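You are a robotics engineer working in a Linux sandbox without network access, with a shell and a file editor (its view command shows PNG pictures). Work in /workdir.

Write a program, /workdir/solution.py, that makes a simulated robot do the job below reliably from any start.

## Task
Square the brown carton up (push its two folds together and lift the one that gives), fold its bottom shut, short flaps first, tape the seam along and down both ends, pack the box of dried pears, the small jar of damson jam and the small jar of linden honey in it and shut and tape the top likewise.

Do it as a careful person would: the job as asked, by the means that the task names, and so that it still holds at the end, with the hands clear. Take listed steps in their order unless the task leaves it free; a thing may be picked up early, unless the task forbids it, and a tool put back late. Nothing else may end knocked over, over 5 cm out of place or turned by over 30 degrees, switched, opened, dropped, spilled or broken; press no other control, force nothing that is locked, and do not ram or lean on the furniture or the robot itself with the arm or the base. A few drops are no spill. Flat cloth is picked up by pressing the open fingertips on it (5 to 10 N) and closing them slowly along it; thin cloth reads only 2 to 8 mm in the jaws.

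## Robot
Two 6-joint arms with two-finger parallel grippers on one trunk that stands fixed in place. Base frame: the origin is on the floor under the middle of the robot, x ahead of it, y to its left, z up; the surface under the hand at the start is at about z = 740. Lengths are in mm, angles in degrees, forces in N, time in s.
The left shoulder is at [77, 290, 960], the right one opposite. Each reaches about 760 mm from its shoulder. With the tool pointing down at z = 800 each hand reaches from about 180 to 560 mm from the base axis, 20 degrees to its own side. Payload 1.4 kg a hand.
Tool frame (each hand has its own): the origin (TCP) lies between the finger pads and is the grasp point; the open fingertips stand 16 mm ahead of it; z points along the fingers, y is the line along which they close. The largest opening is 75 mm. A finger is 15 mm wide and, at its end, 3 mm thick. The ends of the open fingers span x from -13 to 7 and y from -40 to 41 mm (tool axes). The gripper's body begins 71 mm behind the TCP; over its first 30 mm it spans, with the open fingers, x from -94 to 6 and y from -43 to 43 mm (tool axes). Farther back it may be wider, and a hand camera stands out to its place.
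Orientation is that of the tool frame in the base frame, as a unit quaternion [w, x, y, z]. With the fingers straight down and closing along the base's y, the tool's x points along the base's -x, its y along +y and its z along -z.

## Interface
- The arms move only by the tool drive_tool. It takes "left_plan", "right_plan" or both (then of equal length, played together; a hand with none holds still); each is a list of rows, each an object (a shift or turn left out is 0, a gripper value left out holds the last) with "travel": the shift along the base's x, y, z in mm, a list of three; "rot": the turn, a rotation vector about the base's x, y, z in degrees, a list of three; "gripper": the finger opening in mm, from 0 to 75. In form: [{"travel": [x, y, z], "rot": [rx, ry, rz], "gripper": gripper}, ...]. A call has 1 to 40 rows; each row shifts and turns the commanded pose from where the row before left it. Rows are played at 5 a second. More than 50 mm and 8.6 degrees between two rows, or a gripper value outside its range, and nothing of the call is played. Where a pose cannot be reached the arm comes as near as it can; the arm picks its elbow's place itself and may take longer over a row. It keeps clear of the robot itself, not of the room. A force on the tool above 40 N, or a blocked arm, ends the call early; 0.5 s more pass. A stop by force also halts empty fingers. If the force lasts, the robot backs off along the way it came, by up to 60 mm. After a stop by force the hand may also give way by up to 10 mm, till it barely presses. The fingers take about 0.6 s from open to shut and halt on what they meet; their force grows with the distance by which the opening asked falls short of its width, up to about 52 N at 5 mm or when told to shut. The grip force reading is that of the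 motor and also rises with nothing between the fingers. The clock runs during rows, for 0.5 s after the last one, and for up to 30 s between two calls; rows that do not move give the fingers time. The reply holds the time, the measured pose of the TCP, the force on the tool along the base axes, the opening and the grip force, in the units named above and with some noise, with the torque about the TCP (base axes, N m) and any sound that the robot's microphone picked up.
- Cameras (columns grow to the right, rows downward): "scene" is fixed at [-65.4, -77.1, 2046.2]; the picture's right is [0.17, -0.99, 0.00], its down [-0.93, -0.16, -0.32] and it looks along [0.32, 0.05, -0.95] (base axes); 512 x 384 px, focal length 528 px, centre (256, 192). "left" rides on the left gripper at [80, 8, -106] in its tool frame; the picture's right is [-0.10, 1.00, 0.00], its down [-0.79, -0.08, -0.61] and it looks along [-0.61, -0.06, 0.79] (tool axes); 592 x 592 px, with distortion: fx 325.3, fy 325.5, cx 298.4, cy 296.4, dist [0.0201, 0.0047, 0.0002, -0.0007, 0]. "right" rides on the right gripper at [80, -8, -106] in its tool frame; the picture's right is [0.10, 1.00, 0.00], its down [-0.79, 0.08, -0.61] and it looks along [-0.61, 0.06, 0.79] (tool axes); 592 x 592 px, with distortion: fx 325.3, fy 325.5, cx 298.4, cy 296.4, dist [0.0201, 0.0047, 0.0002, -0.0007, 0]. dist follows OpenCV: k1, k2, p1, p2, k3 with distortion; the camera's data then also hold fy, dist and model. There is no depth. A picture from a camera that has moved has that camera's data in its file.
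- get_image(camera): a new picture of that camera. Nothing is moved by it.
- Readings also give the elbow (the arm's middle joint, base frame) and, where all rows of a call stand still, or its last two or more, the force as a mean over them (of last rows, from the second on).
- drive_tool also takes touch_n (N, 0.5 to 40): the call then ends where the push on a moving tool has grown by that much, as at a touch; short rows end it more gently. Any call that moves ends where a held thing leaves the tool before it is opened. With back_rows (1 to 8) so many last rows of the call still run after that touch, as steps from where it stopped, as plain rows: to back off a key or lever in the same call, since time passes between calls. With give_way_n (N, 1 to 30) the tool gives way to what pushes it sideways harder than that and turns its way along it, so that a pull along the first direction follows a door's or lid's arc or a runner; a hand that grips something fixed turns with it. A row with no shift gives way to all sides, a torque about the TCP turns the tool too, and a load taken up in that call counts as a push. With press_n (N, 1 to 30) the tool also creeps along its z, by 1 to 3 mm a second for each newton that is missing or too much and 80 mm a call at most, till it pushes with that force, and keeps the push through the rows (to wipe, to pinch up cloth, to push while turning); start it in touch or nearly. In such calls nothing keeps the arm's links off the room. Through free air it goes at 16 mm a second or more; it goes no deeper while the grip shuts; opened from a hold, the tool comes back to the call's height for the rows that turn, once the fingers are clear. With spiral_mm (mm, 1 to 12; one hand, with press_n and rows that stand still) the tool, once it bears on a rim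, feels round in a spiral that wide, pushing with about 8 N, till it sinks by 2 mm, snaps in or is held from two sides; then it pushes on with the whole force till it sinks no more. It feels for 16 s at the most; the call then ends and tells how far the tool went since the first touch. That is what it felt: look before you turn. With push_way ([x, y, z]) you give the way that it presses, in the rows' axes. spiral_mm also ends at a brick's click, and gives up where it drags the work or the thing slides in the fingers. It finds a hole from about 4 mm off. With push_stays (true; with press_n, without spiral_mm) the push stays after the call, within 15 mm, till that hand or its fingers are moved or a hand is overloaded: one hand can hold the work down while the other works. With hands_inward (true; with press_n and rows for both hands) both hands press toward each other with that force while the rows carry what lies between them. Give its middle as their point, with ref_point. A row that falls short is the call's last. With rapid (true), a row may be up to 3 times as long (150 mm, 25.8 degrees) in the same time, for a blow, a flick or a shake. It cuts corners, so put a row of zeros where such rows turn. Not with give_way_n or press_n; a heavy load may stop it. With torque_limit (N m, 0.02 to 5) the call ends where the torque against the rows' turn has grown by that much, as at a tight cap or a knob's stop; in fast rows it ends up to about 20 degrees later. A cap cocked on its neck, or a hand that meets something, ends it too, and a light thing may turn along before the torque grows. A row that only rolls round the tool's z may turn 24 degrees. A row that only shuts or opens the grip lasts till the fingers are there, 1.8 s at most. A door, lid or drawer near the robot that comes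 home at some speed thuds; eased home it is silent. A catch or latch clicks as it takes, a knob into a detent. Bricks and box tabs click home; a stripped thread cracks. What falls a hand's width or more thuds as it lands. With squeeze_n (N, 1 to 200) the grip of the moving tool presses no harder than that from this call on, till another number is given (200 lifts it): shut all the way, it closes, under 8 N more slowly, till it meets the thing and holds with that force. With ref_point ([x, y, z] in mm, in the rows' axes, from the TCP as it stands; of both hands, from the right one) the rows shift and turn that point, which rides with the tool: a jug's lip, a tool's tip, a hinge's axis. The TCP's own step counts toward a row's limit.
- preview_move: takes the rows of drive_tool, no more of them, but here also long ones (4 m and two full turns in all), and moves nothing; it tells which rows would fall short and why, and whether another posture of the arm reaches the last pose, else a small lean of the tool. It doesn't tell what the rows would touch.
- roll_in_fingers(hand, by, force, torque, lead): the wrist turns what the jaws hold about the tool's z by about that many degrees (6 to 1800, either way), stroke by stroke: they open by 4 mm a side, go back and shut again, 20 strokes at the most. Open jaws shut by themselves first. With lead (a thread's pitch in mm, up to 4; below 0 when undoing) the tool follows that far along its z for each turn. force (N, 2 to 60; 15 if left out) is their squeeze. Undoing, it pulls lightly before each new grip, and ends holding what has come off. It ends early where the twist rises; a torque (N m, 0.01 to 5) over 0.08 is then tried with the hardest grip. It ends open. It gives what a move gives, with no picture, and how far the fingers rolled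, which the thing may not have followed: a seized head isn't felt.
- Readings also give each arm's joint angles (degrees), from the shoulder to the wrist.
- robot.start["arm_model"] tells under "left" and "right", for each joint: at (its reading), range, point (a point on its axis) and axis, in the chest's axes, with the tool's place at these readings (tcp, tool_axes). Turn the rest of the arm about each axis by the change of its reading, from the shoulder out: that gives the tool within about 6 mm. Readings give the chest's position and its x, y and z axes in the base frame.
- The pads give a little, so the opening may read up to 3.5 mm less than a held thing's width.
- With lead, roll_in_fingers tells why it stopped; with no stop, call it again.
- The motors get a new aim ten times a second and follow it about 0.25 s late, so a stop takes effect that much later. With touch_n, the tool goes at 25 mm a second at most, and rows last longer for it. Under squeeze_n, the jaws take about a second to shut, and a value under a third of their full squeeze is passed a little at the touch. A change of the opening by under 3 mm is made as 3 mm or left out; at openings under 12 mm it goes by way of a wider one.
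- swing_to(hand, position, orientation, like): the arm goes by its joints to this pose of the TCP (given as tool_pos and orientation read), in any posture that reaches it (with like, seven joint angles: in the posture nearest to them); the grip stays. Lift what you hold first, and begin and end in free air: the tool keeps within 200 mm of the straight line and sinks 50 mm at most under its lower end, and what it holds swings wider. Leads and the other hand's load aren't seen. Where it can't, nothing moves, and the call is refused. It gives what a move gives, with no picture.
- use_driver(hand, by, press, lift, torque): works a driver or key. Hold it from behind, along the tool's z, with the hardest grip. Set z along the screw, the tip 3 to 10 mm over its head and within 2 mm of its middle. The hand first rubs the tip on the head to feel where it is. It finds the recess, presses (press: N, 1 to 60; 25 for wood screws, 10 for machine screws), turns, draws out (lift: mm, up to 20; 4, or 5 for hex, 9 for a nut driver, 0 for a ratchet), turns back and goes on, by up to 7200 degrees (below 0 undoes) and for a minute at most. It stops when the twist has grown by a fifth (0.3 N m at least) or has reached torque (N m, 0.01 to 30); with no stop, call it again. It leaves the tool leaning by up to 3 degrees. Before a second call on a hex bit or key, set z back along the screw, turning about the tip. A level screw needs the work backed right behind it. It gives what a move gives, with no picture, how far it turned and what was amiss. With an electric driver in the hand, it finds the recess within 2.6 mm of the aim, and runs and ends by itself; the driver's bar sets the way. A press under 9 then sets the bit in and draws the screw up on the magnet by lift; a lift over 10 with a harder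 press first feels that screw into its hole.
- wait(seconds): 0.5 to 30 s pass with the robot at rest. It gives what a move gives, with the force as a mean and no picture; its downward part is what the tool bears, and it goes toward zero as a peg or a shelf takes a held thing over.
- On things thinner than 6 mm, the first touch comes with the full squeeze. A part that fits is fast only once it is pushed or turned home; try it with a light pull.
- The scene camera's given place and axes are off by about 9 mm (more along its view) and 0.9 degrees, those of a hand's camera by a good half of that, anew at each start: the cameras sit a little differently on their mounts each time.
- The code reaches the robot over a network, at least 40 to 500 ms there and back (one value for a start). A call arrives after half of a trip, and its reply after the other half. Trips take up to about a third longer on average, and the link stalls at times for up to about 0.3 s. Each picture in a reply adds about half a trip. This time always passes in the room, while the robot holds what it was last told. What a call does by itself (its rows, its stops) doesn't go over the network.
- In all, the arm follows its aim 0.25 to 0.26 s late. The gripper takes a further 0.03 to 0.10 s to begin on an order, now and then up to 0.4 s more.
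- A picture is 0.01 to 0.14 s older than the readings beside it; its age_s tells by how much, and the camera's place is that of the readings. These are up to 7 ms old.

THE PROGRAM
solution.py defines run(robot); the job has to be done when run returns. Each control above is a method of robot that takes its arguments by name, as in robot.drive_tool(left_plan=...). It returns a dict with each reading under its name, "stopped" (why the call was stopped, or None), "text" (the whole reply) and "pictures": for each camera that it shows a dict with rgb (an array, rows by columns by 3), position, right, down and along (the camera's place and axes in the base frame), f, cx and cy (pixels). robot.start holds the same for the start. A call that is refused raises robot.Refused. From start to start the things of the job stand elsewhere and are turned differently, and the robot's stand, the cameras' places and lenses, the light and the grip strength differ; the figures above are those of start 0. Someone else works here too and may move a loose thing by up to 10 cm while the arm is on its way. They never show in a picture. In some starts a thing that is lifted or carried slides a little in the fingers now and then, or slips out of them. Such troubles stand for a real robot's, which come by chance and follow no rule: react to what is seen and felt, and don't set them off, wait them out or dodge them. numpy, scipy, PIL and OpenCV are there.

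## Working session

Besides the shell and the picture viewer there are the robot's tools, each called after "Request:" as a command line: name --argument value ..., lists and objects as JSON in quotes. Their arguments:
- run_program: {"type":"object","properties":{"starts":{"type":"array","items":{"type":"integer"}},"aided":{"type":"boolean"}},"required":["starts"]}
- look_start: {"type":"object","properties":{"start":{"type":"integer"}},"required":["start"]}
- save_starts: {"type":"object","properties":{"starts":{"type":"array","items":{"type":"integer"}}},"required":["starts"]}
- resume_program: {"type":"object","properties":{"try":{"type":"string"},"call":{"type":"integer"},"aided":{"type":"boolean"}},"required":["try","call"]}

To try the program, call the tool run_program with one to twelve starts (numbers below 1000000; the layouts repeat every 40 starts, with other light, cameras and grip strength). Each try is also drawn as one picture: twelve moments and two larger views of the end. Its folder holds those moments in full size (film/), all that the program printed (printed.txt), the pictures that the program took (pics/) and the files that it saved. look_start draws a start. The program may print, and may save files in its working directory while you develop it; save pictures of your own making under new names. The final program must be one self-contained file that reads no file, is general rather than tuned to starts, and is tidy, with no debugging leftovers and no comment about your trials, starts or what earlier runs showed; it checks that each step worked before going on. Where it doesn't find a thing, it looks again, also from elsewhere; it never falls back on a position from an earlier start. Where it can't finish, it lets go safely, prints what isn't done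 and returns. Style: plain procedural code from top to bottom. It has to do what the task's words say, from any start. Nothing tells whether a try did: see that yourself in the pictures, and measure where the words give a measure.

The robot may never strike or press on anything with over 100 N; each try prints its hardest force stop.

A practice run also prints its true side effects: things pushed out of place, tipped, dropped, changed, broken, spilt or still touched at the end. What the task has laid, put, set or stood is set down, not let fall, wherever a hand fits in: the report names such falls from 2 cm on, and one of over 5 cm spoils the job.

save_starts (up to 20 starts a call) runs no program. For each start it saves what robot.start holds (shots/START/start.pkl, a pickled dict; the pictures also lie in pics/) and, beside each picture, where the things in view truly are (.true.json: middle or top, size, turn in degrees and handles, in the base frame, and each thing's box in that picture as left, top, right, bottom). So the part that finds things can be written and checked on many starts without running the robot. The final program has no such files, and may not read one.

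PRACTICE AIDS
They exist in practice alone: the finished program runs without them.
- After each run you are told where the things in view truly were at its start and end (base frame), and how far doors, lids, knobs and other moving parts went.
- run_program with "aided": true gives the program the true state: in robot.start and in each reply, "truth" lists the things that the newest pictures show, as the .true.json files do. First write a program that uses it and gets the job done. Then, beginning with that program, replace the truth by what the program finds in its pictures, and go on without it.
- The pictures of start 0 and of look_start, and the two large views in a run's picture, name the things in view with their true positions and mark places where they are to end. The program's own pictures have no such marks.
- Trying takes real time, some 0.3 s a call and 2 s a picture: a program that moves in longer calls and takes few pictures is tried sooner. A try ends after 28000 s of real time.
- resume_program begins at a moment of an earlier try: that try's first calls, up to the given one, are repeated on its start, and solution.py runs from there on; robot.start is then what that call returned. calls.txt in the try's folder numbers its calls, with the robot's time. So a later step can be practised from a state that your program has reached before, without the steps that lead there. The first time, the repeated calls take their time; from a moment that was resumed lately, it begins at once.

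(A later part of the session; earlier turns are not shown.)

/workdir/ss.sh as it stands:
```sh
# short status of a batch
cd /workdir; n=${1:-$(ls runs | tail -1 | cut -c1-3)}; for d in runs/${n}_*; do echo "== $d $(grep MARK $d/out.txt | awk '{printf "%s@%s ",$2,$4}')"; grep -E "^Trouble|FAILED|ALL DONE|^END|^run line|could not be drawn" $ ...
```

```bash
cd /workdir && ls dev tmp | head -100 && wc -l dev/*.py && ./ss.sh 080
```

```text
dev:
a.py
b.py
c.py
d.py
dbg.py
dry.py
e.py
f.py
g.py
geo.py
h.py
kin.py
move.py
old
x.py
x0.py
x1.py
x2.py
x_sq.py

tmp:
L.py
R.py
W.py
a.png
ba1.py
ba2.py
ba3.py
ba4.py
ba5.py
ba6.py
ba7.py
ba8.py
ba_1.pkl
ba_24.pkl
ba_41.pkl
cal_1.pkl
cal_24.pkl
cal_41.pkl
dry
e.py
e1.py
ed.py
edges.pkl
fr.py
free_1.pkl
free_24.pkl
free_41.pkl
kin0.py
lag.py
m.png
mont.py
t.py
t1.py
t2.py
t20.py
t21.py
t22.py
t23.py
t24.py
t25.py
t26.py
t27.py
t28.py
t29.py
t3.py
t30.py
t31.py
t32.py
t33.py
t34.py
t35.py
t36.py
t37.py
t38.py
t39.py
t4.py
t40.py
t41.py
t42.py
t43.py
t44.py
t45.py
t46.py
t47.py
t48.py
t49.py
t5.py
t50.py
t51.py
t52.py
t53.py
t54.py
t55.py
t56.py
t57.py
t58.py
t59.py
t6.py
   319 dev/a.py
   115 dev/b.py
   278 dev/c.py
   460 dev/d.py
   105 dev/dbg.py
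    32 dev/dry.py
   233 dev/e.py
   165 dev/f.py
    71 dev/g.py
    40 dev/geo.py
    68 dev/h.py
    64 dev/kin.py
   143 dev/move.py
    30 dev/x.py
    25 dev/x0.py
    11 dev/x1.py
    17 dev/x2.py
    16 dev/x_sq.py
  2192 total
== runs/080_start10 m0@43 m1@84 m2@135 m3@226 m4@293 m5@379 m6@415 m7@455 m8@491 m9@534 m10@640 m11@686 
3 Trouble in taping the other half of the top: the carton could not be turned.
1 FAILED taping the other half of the top
1 END call 1003 t=1940 cpu=91
== runs/080_start12 m0@42 m1@104 m2@151 m3@239 m4@309 m5@384 m6@419 m7@456 m8@488 m9@528 m10@637 m11@686 
3 Trouble in taping the other half of the top: the left hand finds no way to its work.
1 FAILED taping the other half of the top
1 END call 731 t=1453 cpu=63
== runs/080_start2 m0@45 m1@99 m2@141 m3@233 
2 Trouble in taping one half of the bottom: the tape did not stick all along.
1 Trouble in taping one half of the bottom: a move was stopped (stopped in row 15 (right hand): the held thing left the tool; the commanded pose is now 
1 FAILED taping one half of the bottom
1 END call 408 t=777 cpu=44
== runs/080_start3 m0@46 m1@104 m2@144 m3@242 m4@320 
1 Trouble in taping the other half of the bottom: a move was stopped (stopped in row 21 (right hand): the held thing left the tool; the commanded pose i
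1 Trouble in taping the other half of the bottom: the tape gun is out of reach.
1 Trouble in taping the other half of the bottom: the tape gun could not be brought to its place.
1 FAILED taping the other half of the bottom
1 END call 435 t=855 cpu=42
== runs/080_start44 m0@44 m1@127 m2@190 m3@291 
1 Trouble in taping one half of the bottom: a move was stopped (stopped in row 13 (right hand): the held thing left the tool; the commanded pose is now 
1 Trouble in taping one half of the bottom: the tape gun is out of reach.
1 Trouble in taping one half of the bottom: the tape gun could not be brought to its place.
1 FAILED taping one half of the bottom
1 END call 370 t=750 cpu=41
== runs/080_start45 m0@46 m1@98 m2@154 m3@246 m4@348 
1 Trouble in taping one half of the bottom: the tape gun slipped from the fingers.
2 Trouble in taping the other half of the bottom: the tape did not stick all along.
1 Trouble in taping the other half of the bottom: a move was stopped (stopped in row 11 (right hand): the held thing left the tool; the commanded pose i
1 FAILED taping the other half of the bottom
1 END call 533 t=1280 cpu=50
== runs/080_start56 m0@45 m1@112 m2@170 m3@263 m4@333 m5@427 m6@466 m7@508 m8@537 m9@645 m10@740 m11@791 m12@1014 m13@1036 
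1 Trouble in packing the jar of linden honey: the left hand cannot reach [579. 239. 893.].
1 Trouble in taping the other half of the top: the carton was not found again.
1 Trouble in taping the other half of the top: the carton could not be turned.
1 ALL DONE
1 END call 1036 t=2016 cpu=83
== runs/080_start6 m0@42 m1@74 m2@125 m3@216 m4@289 
1 Trouble in taping the other half of the bottom: a move was stopped (stopped in row 24 (right hand): the held thing left the tool; the commanded pose i
1 Trouble in taping the other half of the bottom: the tape gun is out of reach.
1 Trouble in taping the other half of the bottom: the tape gun could not be brought to its place.
1 FAILED taping the other half of the bottom
1 END call 392 t=809 cpu=42
== runs/080_start62 m0@42 m1@97 m2@148 m3@246 m4@325 m5@422 m6@464 m7@510 m8@545 m9@582 m10@699 m11@756 m12@922 m13@942 
1 Trouble in taping the other half of the top: the carton could not be turned.
1 ALL DONE
1 END call 942 t=1821 cpu=70
== runs/080_start7 m0@46 m1@93 m2@140 m3@227 m4@308 m5@405 m6@444 
3 Trouble in packing the box of dried pears: the carton could not be slid into place.
1 FAILED packing the box of dried pears
1 END call 725 t=1643 cpu=62
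== runs/080_start81 m0@44 m1@141 m2@184 m3@277 m4@348 
1 Trouble in taping the other half of the bottom: a move was stopped (right hand out of reach, approached as far as the arm can: row 32 (row 32: the arm
1 The left hand could not be drawn back: a move was stopped (left hand out of reach, approached as far as the arm can: row 1 (row 1: the arm would meet 
1 Trouble in taping the other half of the bottom: a move was stopped (left hand out of reach, approached as far as the arm can: row 14 (row 14: the arm 
1 The left hand could not be drawn back: a move was stopped (left hand out of reach, approached as far as the arm can: row 1 (row 1: the arm would meet 
1 Trouble in taping the other half of the bottom: a move was stopped (left hand out of reach, approached as far as the arm can: row 14 (row 14: the arm 
1 FAILED taping the other half of the bottom
1 END call 437 t=850 cpu=42
== runs/080_start9 m0@46 m1@88 m2@172 m3@265 m4@334 m5@424 m6@461 m7@503 m8@572 m9@611 
1 Trouble in packing the jar of damson jam: a move was stopped (left hand out of reach, approached as far as the arm can: row 13 (row 13: joint 4 at its
3 Trouble in folding the top: a short flap was not taken hold of.
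1 FAILED folding the top
1 END call 695 t=1301 cpu=57
```

```bash
cd /workdir && cat dev/a.py
```

```text
"""Square up a flat carton, shut and tape its bottom, pack three things in it, shut and tape its top."""
import itertools
import re

import cv2
import numpy as np
from scipy.optimize import least_squares, minimize
from scipy.spatial.distance import cdist
from scipy.spatial.transform import Rotation

X, Y, UP = np.eye(3)
TABLE = 740.0
SIDE = {"left": 1.0, "right": -1.0}
TIP = 16 * UP                                        # the fingertips, in tool axes
JOINT_LOW = np.array([-148.0, -88, 33, -88, 2, -118])
JOINT_HIGH = np.array([173.0, 118, 175, 88, 178, 118])
LAG = np.array([0.36, 0.5, 0.5, 0.87, 0.82, 0.78])   # degrees by which friction holds an unloaded motor back
PLAY = np.array([0.19, 0.03, 0, 0.03, 0.1, 0.09])    # degrees by which a joint trails its motor
SOFT = np.array([0.72, 0.72, 0.72, 5.7, 5.7, 5.7])   # degrees that a motor gives for each N m
SAG = np.array([0.05, 0.05, 0.05, 0.38, 0.54, 0.3])  # degrees that a joint bends behind its motor for each N m
ARM = {hand: {"zero": np.zeros(6), "shift": np.zeros(3), "mount": np.zeros(6), "bias": np.zeros(6),
              "way": np.zeros(6), "load": (0, np.zeros(3))} for hand in SIDE}


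class Trouble(Exception):
    """A step did not work."""


# ---------------------------------------------------------------- geometry

def vec(*values):
    return np.array(values, float)


def length(v):
    return float(np.linalg.norm(v))


def unit(v):
    return np.asarray(v, float) / length(v)


def wrap(angle, period=360):
    return (angle + period / 2) % period - period / 2


def bearing(v):
    return float(np.degrees(np.arctan2(v[1], v[0])))


def twist(degrees):
    """The rotation matrix of a rotation vector."""
    return cv2.Rodrigues(np.radians(degrees))[0]


def turn(axis, degrees):
    return twist(unit(axis) * degrees)


def turn_between(start, end):
    return Rotation.from_matrix(end @ start.T).as_rotvec(degrees=True)


def tool(heading, dip, roll=0):
    """Tool axes whose fingers point along a heading and dip below the level; without roll the camera is below."""
    return turn(UP, heading) @ turn(Y, dip) @ turn(X, roll) @ turn(Y, 90)


def frame(z, x):
    """Tool axes with z as given and x as near as possible to the given x."""
    z = unit(z)
    x = unit(x - z * (x @ z))
    return np.column_stack([x, np.cross(z, x), z])


def block(xs, ys, zs):
    return np.array(list(itertools.product(xs, ys, zs)), float)


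def drum(radius, low, high):
    return np.array([(radius * np.cos(a), radius * np.sin(a), z) for a in np.arange(20) * np.pi / 10 for z in (low, high)])


# ---------------------------------------------------------------- the arms

FINGER = [np.vstack([block((-7, 7), (0, 3), (16,)), block((-55, 7), (0, 16), (-35,))]),
          np.vstack([block((-55, 7), (0, 16), (-35,)), block((-95, 7), (0, 30), (-60, -50))])]
FINGERTIPS = np.vstack([block((-7, 7), (-3, 3), (0,)), block((-27, 7), (-8, 8), (-22,))])  # shut, from their end
BODY = block((-94, 6), (-43, 43), (-85, -60))
MOTOR = drum(34, -200, -85) - 44 * X
BOOM = np.vstack([block((0,), (-10, 10), (-130, -115)), block((70, 100), (-22, 22), (-127, -97))])


def placed(solids, p, R):
    return [solid @ R.T + p for solid in solids]


def gripper_solids(opening):
    return [(part + opening / 2 * Y) * vec(1, side, 1) for part in FINGER for side in (1, -1)] + [BODY]


HAND = np.unique(np.vstack([(solid[:, None] + solid).reshape(-1, 3) / 2 for solid in gripper_solids(50) + [BOOM]] + [MOTOR]), axis=0)


def joints_for(hand, p, R):
    """Joint angles for a tool pose; the elbow's falls below its range where the pose is too far."""
    s = SIDE[hand]
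    w = p - R @ vec(44, 0, 166.25) - vec(60, 300 * s, 960)
    local = turn(UP, -bearing(w)) @ R
    yaw = np.degrees(np.arcsin(np.clip(local[1, 2], -1, 1)))
    pitch = np.arctan2(-local[2, 2], local[0, 2])
    r = np.hypot(w[0], w[1]) - 20 - 74 * np.cos(pitch)
    h = w[2] + 74 * np.sin(pitch)
    d = np.hypot(r, h)
    elbow = np.arccos(np.clip((d * d - 264 ** 2 - 252.24 ** 2) / (2 * 264 * 252.24), -1, 1))
    q2 = 90 - np.degrees(np.arctan2(h, r) + np.arctan2(252.24 * np.sin(elbow), 264 + 252.24 * np.cos(elbow)))
    q3 = np.degrees(elbow) + 13.76
    y = turn(UP, -yaw) @ turn(Y, -np.degrees(pitch)) @ local[:, 1]
    return vec(-s * bearing(w), q2, q3 - max(0.0, d - 516.24), np.degrees(pitch) - q2 - q3 + 90, 90 + s * yaw,
               -s * bearing(y[1:]))


def links(hand, q):
    """At these joint angles: a point on each joint's axis and the TCP, the joints' axes, the tool's axes."""
    s = SIDE[hand]
    base = turn(UP, -s * q[0])
    upper = base @ turn(Y, q[1])
    fore = upper @ turn(Y, q[2] - 90)
    wrist = fore @ turn(Y, q[3])
    R = wrist @ tool(s * (q[4] - 90), 0, -s * q[5])
    points = np.cumsum([vec(60, 300 * s, 960), 20 * base @ X, 264 * upper @ UP, fore @ vec(245, 0, 60), 74 * wrist @ X,
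                        60 * R @ UP, R @ vec(44, 0, 106.25)], axis=0)
    return points, np.array([-s * UP, base @ Y, base @ Y, base @ Y, s * wrist @ UP, -s * R @ UP]), R


def pose_for(hand, q):
    points, _, R = links(hand, q)
    return points[-1], R


def give(hand, q, w=None):
    """Under weight, load and push: how far each joint lies off its motor, each motor off its command, and its lag."""
    points, axes, R = links(hand, q)
    weight, middle = ARM[hand]["load"]

    def torque(point, force):
        return np.cross(axes, point - points[:6]) @ force / 1000

    own = sum(torque((points[i] + points[i + 1]) / 2, -n * UP) * (np.arange(6) <= i)
              for i, n in enumerate((0, 13, 9, 6, 4, 5)))
    outer = torque(points[-1] + R @ middle, -weight * UP)
    if w:
        outer = outer + torque(points[-1] + R @ w["spot"], -w["push"])
    slack = vec(0, 0.29, 0, 0, 0, 0) * np.tanh(own + outer)
    return ARM[hand]["zero"] + SAG * (own + outer) + slack, SOFT * outer + 0.03 * own, LAG + 0.09 * np.abs(own + outer)


def true_pose(hand, q):
    p, R = pose_for(hand, q)
    return p + ARM[hand]["shift"], R


def joints(hand, w):
    return joints_for(hand, w["p"] - ARM[hand]["shift"], w["R"])


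def margin(hand, *waypoints):
    """How many degrees the joints stay within their ranges; 2 mm between hand and trunk count as a degree."""
    q = np.array([joints(hand, w) for w in waypoints]) - ARM[hand]["zero"]
    x, y, z = np.vstack([HAND @ w["R"].T + w["p"] for w in waypoints]).T
    chest = np.hypot((x - 155).clip(0), (np.abs(z - 867) - 28).clip(0)).min() - 14
    shoulder = np.sqrt((x - 60) ** 2 + (np.abs(y) - 300) ** 2 + (z - 990).clip(0) ** 2).min() - 70
    return min((q - JOINT_LOW).min(), (JOINT_HIGH - q).min(), chest / 2, shoulder / 2)


def note(reply):
    """Take in the readings of a reply."""
    for hand, arm in ARM.items():
        read = Rotation.from_quat(np.roll(reply[hand + "_orientation"], -1)).as_matrix()
        arm["read"] = (vec(*reply[hand + "_tool_pos"]), read)
        arm["motors"] = np.delete(vec(*reply[hand + "_joint angles"]), 2)
        arm["q"] = arm["motors"] + give(hand, arm["motors"], arm.get("goal"))[0] - PLAY * arm["way"]
        arm["p"], arm["R"] = true_pose(hand, arm["q"])
        arm["gap"] = reply[hand + "_opening"]
        arm["force"] = vec(*reply[hand + "_wrist_force"])


def where(hand, spot=TIP):
    return ARM[hand]["p"] + ARM[hand]["R"] @ spot


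def start_afresh(hand):
    """Go on from where the hand is, as the robot does after a stop."""
    arm = ARM[hand]
    arm.update(aim=arm["read"], goal=at(where(hand), arm["R"]), way=np.zeros(6))


def at(point, R, grip=None, push=(0, 0, 0), spot=TIP):
    """A waypoint: the tool's point `spot` is at `point` and exerts the force `push`."""
    spot = np.asarray(spot, float)
    return {"p": point - R @ spot, "R": R, "grip": grip, "push": np.asarray(push, float), "spot": spot}


def moved(w, shift=(0, 0, 0), grip=None, push=(0, 0, 0)):
    return dict(w, p=w["p"] + shift, grip=grip, push=np.asarray(push, float))


def between(a, b, t):
    spot = b["spot"]
    return at((1 - t) * (a["p"] + a["R"] @ spot) + t * (b["p"] + b["R"] @ spot),
              twist(t * turn_between(a["R"], b["R"])) @ a["R"], b["grip"], (1 - t) * a["push"] + t * b["push"], spot)


def swing(hand, w, start=None):
    """Waypoints that lead to w with all joints turning evenly."""
    a, b = joints(hand, start or ARM[hand]["goal"]), joints(hand, w)
    n = int(np.abs(b - a).max() / 15) + 1
    return [at(*true_pose(hand, a + (b - a) * i / n), w["grip"], spot=(0, 0, 0)) for i in range(1, n)] + [w]


def play(robot, aims):
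    """Drive through the commands (place, axes, opening) of one or both hands; gives the replies' text."""
    done, count, text = 0, len(next(iter(aims.values()))), ""
    while done < count:
        plans, sources = {hand: [] for hand in aims}, []
        while done < count:
            shifts = {hand: aims[hand][done][0] - ARM[hand]["aim"][0] for hand in aims}
            turns = {hand: turn_between(ARM[hand]["aim"][1], aims[hand][done][1]) for hand in aims}
            n = 1 + int(max(max(length(shifts[hand]) / 49, length(turns[hand]) / 8.5) for hand in aims))
            if len(sources) + n > 40:
                break
            for hand in aims:
                p, R, opening = aims[hand][done]
                row = {"travel": (shifts[hand] / n).tolist(), "rot": (turns[hand] / n).tolist()}
                plans[hand] += [row if opening is None else dict(row, gripper=float(opening))] * n
                ARM[hand]["aim"] = (p, R)
            sources += [done] * n
            done += 1
        reply = robot.drive_tool(**{hand + "_plan": rows for hand, rows in plans.items()})
        note(reply)
        text += reply["text"]
        stop = reply["stopped"] or "".join(line for line in reply["text"].splitlines() if "out of reach" in line)
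        if stop:
            let_go = re.search(r"row (\d+).*left the tool", stop)
            for hand in aims:
                start_afresh(hand)
            if not let_go or any(ARM[hand]["load"][0] and ARM[hand]["gap"] < 12 for hand in aims):
                raise Trouble("a move was stopped (%s)" % stop)
            done = sources[min(int(let_go.group(1)), len(sources)) - 1]
    return text


def command(hand, q, w, way):
    """The pose to ask for so that the soft joints, turning this way, come to q."""
    bend, yielding, lag = give(hand, q, w)
    led = q - bend - yielding + (lag + PLAY) * way + ARM[hand]["bias"]
    return pose_for(hand, np.clip(led, JOINT_LOW + vec(1, 1, -12, 1, 1, 1), JOINT_HIGH - 1)) + (w["grip"],)


def rows_for(a, b, speed, spin):
    """How many rows a step takes; one that ends in a first touch is slow."""
    if b["push"].any() and not a["push"].any():
        speed = min(speed, 28)
    seconds = max(length(b["p"] - a["p"]) / speed, length(turn_between(a["R"], b["R"])) / spin)
    return int(5 * seconds + length(b["push"] - a["push"]) / 2.5 + 0.999) or 1


def go(robot, left=None, right=None, speed=150, spin=35, exact=False):
    """Play the waypoints of one or both hands. With `exact`, in free air, take out the error at the end."""
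    paths = {hand: [w] if isinstance(w, dict) else list(w) for hand, w in (("left", left), ("right", right)) if w}
    count = max(len(path) for path in paths.values()) + (2 if exact else 0)
    paths = {hand: [ARM[hand]["goal"]] + path + path[-1:] * (count - len(path)) for hand, path in paths.items()}
    aims, ways = {hand: [] for hand in paths}, {hand: ARM[hand]["way"] for hand in paths}
    last = {hand: joints(hand, path[0]) for hand, path in paths.items()}
    for k in range(count):
        n = max(rows_for(*path[k:k + 2], speed, spin) for path in paths.values())
        for (hand, path), i in itertools.product(paths.items(), range(n)):
            w = between(path[k], path[k + 1], (i + 1) / n)
            q = joints(hand, w)
            if margin(hand, w) < -5:
                raise Trouble("the %s hand cannot reach %s" % (hand, w["p"].round()))
            ways[hand] = np.clip(ways[hand] + (q - last[hand]) / 0.15, -1, 1)
            aims[hand].append(command(hand, q, w, ways[hand]))
            last[hand] = q
    state = {hand: {"goal": dict(path[-1], grip=None), "way": ways[hand]} for hand, path in paths.items()}
    for hand in paths:
        ARM[hand].update(state[hand])
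    text = play(robot, aims)
    for hand in paths:
        ARM[hand].update(state[hand])
    if exact:
        settle(robot, last)
    return text


def settle(robot, goals):
    """Lead on the joints that stopped short of their goals, and lead back those that ran past them."""
    for _ in range(3):
        aims = {}
        for hand, q in goals.items():
            arm = ARM[hand]
            goal, short = arm["goal"], np.clip(q - arm["q"], -1.5, 1.5)
            if length(goal["p"] + goal["R"] @ goal["spot"] - where(hand, goal["spot"])) > 2.5:
                back = (short * arm["way"] <= 0) & (np.abs(short) > 0.2)
                arm["way"] = np.where(back, 0.5 * np.sign(short), arm["way"])
                arm["bias"] = np.clip(arm["bias"] + np.where(back, 0.4, 0.7) * short, -1.5, 1.5)
                aims[hand] = [command(hand, q, goal, arm["way"])] * 3
        if aims:
            play(robot, aims)


def grip(robot, hand, opening, squeeze=200):
    """Move the fingers alone; gives the opening that they come to."""
    note(robot.drive_tool(**{hand + "_plan": [{"gripper": float(opening)}] * 4}, squeeze_n=squeeze))
    return ARM[hand]["gap"]


def pause(robot, seconds):
    note(robot.wait(seconds=seconds))
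```

```bash
cd /workdir && cat dev/f.py
```

```text
# ---------------------------------------------------------------- taping

ROLLER = vec(141.5, -50.5, 29)                       # the gun's roller, in the axes of the lying gun


def gun_grasps(pose, way):
    """Grasps of the gun's handle with the hand's camera behind it (-1), or over its nose as needed for taping (1)."""
    nose = turn(UP, pose[2]) @ X
    return [grasp_at(pose, vec(along, -18, 7), frame(nose * np.tan(np.radians(tilt)) - UP, way * nose), TIP)
            for along in ((-60, -80, -100) if way < 0 else (-52,)) for tilt in (around(15, -15, 45, 6) if way < 0 else (1, 6, -4, 11))]


def gun_stand():
    """Where the gun lies between its uses, turned so that the right hand can take it for taping."""
    return vec(ROOM["work"] + 10, -450, 54)


def lay_gun(robot, goal):
    go(robot, right=holding_gun(goal, 16), speed=70, exact=True)
    go(robot, right=holding_gun(goal, -1), speed=25)
    let_go(robot, "right", 55)
    ROOM["gun"] = goal


def move_gun(robot, goal):
    """Bring the lying gun to a pose."""
    def grasps(pose):
        return sorted(gun_grasps(pose, -1), key=lambda w: -min(4, margin("right", carried(w, pose, goal), carried(w, pose, goal, 18))))

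    for _ in range(4):
        if length((ROOM["gun"] - goal)[:2]) < 22 and abs(wrap(ROOM["gun"][2] - goal[2])) < 7:
            return
        grasp = pick(robot, "gun", grasps)
        if grasp is None:
            break
        ROOM["held"] = (grasp["spot"], grasp["R"].T @ turn(UP, ROOM["gun"][2]))
        go(robot, right=[holding_gun(p, 18) for p in np.linspace(ROOM["gun"], goal, 4)], speed=70, spin=25)
        lay_gun(robot, goal)
        seek(robot, "gun")
    raise Trouble("the tape gun could not be brought to its place")


def raise_gun(robot, pose):
    grasp = pick(robot, "gun", lambda place: gun_grasps(place, 1))
    if grasp is None:
        raise Trouble("the tape gun is out of reach")
    ROOM["held"] = (grasp["spot"], grasp["R"].T @ turn(UP, ROOM["gun"][2]))
    check_gun(robot)
    go(robot, right=moved(grasp, 150 * UP), speed=80)
    go(robot, right=swing("right", gun_ready(pose)), speed=120)
    check_gun(robot)


def rolling(pose, hinge, along, height, pitch, forward=0, down=0, aside=0):
    """The gun's roller at a place along the seam and above the flaps' folds, its nose pitched down."""
    W, (foot, axes) = turn(UP, pose[2]), ROOM["held"]
    return at(spot_of(pose, (along, aside, hinge + height)), W @ turn(Y, pitch) @ turn(X, 90) @ axes.T, None,
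              W @ vec(forward, 0, -down), foot + axes @ ROLLER)


def shift_roller(error):
    """Note that the roller lies this far from where it was reckoned to be, as the gun has turned or slid in the fingers."""
    foot, axes = ROOM["held"]
    reckoned = foot + axes @ ROLLER
    found = reckoned + ARM["right"]["R"].T @ error
    axes = twist(np.degrees(np.cross(unit(reckoned), unit(found)))) @ axes
    ROOM["held"] = (found - axes @ ROLLER, axes)


def aim_roller(robot, pose, hinge):
    """Hold the roller beyond the seam's far end, where the left camera sees how far off the seam it is."""
    before = take(robot, "left")
    for _ in range(3):
        hover = rolling(pose, hinge, 130, 36, 100)
        go(robot, right=[hover] * 3, speed=80)
        error = find_roller(before, take(robot, "left"), where("right", hover["spot"]), turn(UP, pose[2]))
        dbg('aim',error if error is None else turn(UP,-pose[2])@error)
        if error is None:
            return
        shift_roller(error)
        if length(error) < 12:
            return


def tape_seam(robot, pose, hinge):
    """With the left hand holding the flaps shut, roll tape up the far end and along the seam past its middle.

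    Gives how often the tape was heard to unreel on the end wall."""
    def on_flaps(along, height, opening=None, down=0):
        return at(spot_of(pose, (along, 0, hinge + height)), tool(pose[2], 54), opening, -down * UP)

    def roll(*steps):
        return both(robot, *[against("left", rolling(pose, hinge, *step)) for step in steps], speed=40, spin=20).count("rip")

    travel(robot, TABLE + hinge + 80, left=on_flaps(-35, 62, 66))
    go(robot, left=[on_flaps(-35, *step) for step in ((36, 66), (20, 60, 6), (8, 55, 10), (8, 55, 16))], speed=40)
    dbg('held')
    if where("left")[2] > TABLE + hinge + 20:
        raise Trouble("the flaps do not lie flat")
    aim_roller(robot, pose, hinge)
    go(robot, right=[rolling(pose, hinge, *step) for step in ((150, 20, 102), (150, -30, 104), (134, -46, 108))], speed=80, exact=True)
    rips, seam = 0, turn(UP, pose[2]) @ X
    for force, aside in ((5, 0), (6.5, -8), (8, 8)):
        if rips < 2:
            rips += roll(*[(along, -46, 108, -push, 0, aside) for along, push in ((122, 0), (116, 2), (116, force))])
            shift_roller(seam * np.clip((spot_of(pose, 116 * X) - where("right", ARM["right"]["goal"]["spot"])) @ seam, -20, 20))
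            dbg('end',rips,gunerr(pose,hinge))
            rips += roll((116, -8, 108, -force, 0, aside), (120, -8, 108, 0, 0, aside))
    roll((122, 12, 106), (108, 24, 102), (94, 24, 98), (92, 16, 98, 0, 2), (92, 16, 98, 0, 5))
    dbg('top',rips,gunerr(pose,hinge))
    roll((24, 16, 98, -1, 5))
    go(robot, left=[on_flaps(-35, 8), on_flaps(-35, 18), on_flaps(-76, 18), on_flaps(-76, 8, 55, 8)], speed=60)
    roll((-22, 16, 98, -1, 5))
    dbg('seam',gunerr(pose,hinge))
    go(robot, right=[rolling(pose, hinge, *step) for step in ((-20, 45, 100), (110, 45, 100, 0, 0, -40))] + [gun_ready(pose)], speed=90)
    go(robot, left=[on_flaps(-76, 8), raised("left", on_flaps(-76, 60), 0)], speed=60)
    return rips


def lower_gun(robot):
    check_gun(robot)
    go(robot, right=swing("right", holding_gun(gun_stand(), 150)), speed=120)
    lay_gun(robot, gun_stand())


def check_gun(robot):
    """See how the gun sits in the fingers."""
    seen = find_held_gun(take(robot, "right"), ROOM["held"])
    if seen is None or ARM["right"]["gap"] < 15:
        raise Trouble("the tape gun slipped from the fingers")
    ROOM["held"] = seen
    ARM["right"]["load"] = (3.8, seen[0] + seen[1] @ vec(10, 0, 29))
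    dbg('gun',seen[0]+seen[1]@ROLLER,gunerr())


def holding_gun(pose, lift):
    """The waypoint at which the held gun lies level above a pose."""
    return at(spot_of(pose, lift * UP), turn(UP, pose[2]) @ ROOM["held"][1].T, spot=ROOM["held"][0])


def tape(robot, upright, second):
    """Tape one half of the seam that is on top and down its end; for the second half, turn the carton round first."""
    hinge = HINGE[upright]
    move_gun(robot, gun_stand())
    pose = turn_carton(robot, upright, work_pose()) if second else look_standing(robot, upright, FOLDED)
    raise_gun(robot, pose)
    ROOM["rips", upright, second] = ROOM.get(("rips", upright, second), 0) + tape_seam(robot, pose, hinge)
    lower_gun(robot)
    pose = look_standing(robot, upright, SHUT)
    wanted = np.arange(8) >= (0 if second else 4)
    seen = tape_seen(ROOM["views"], pose, hinge)
    if not seen[wanted].all():
        seen |= tape_seen(look(robot, spot_of(pose, hinge * UP), 400, 42, aside=15, height=TABLE + hinge + 60), pose, hinge)
    dbg('taped',seen.astype(int))
    if not seen[wanted].all() or not ROOM["rips", upright, second]:
        raise Trouble("the tape did not stick all along")
    if not second:
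        ROOM["carton"] = pose + (0, 0, -180 if upright else 180)


def gun_ready(pose):
    """The gun held nose down beside the carton's far end."""
    return rolling(pose, HINGE[False], 150, 10, 100, aside=-110)
```

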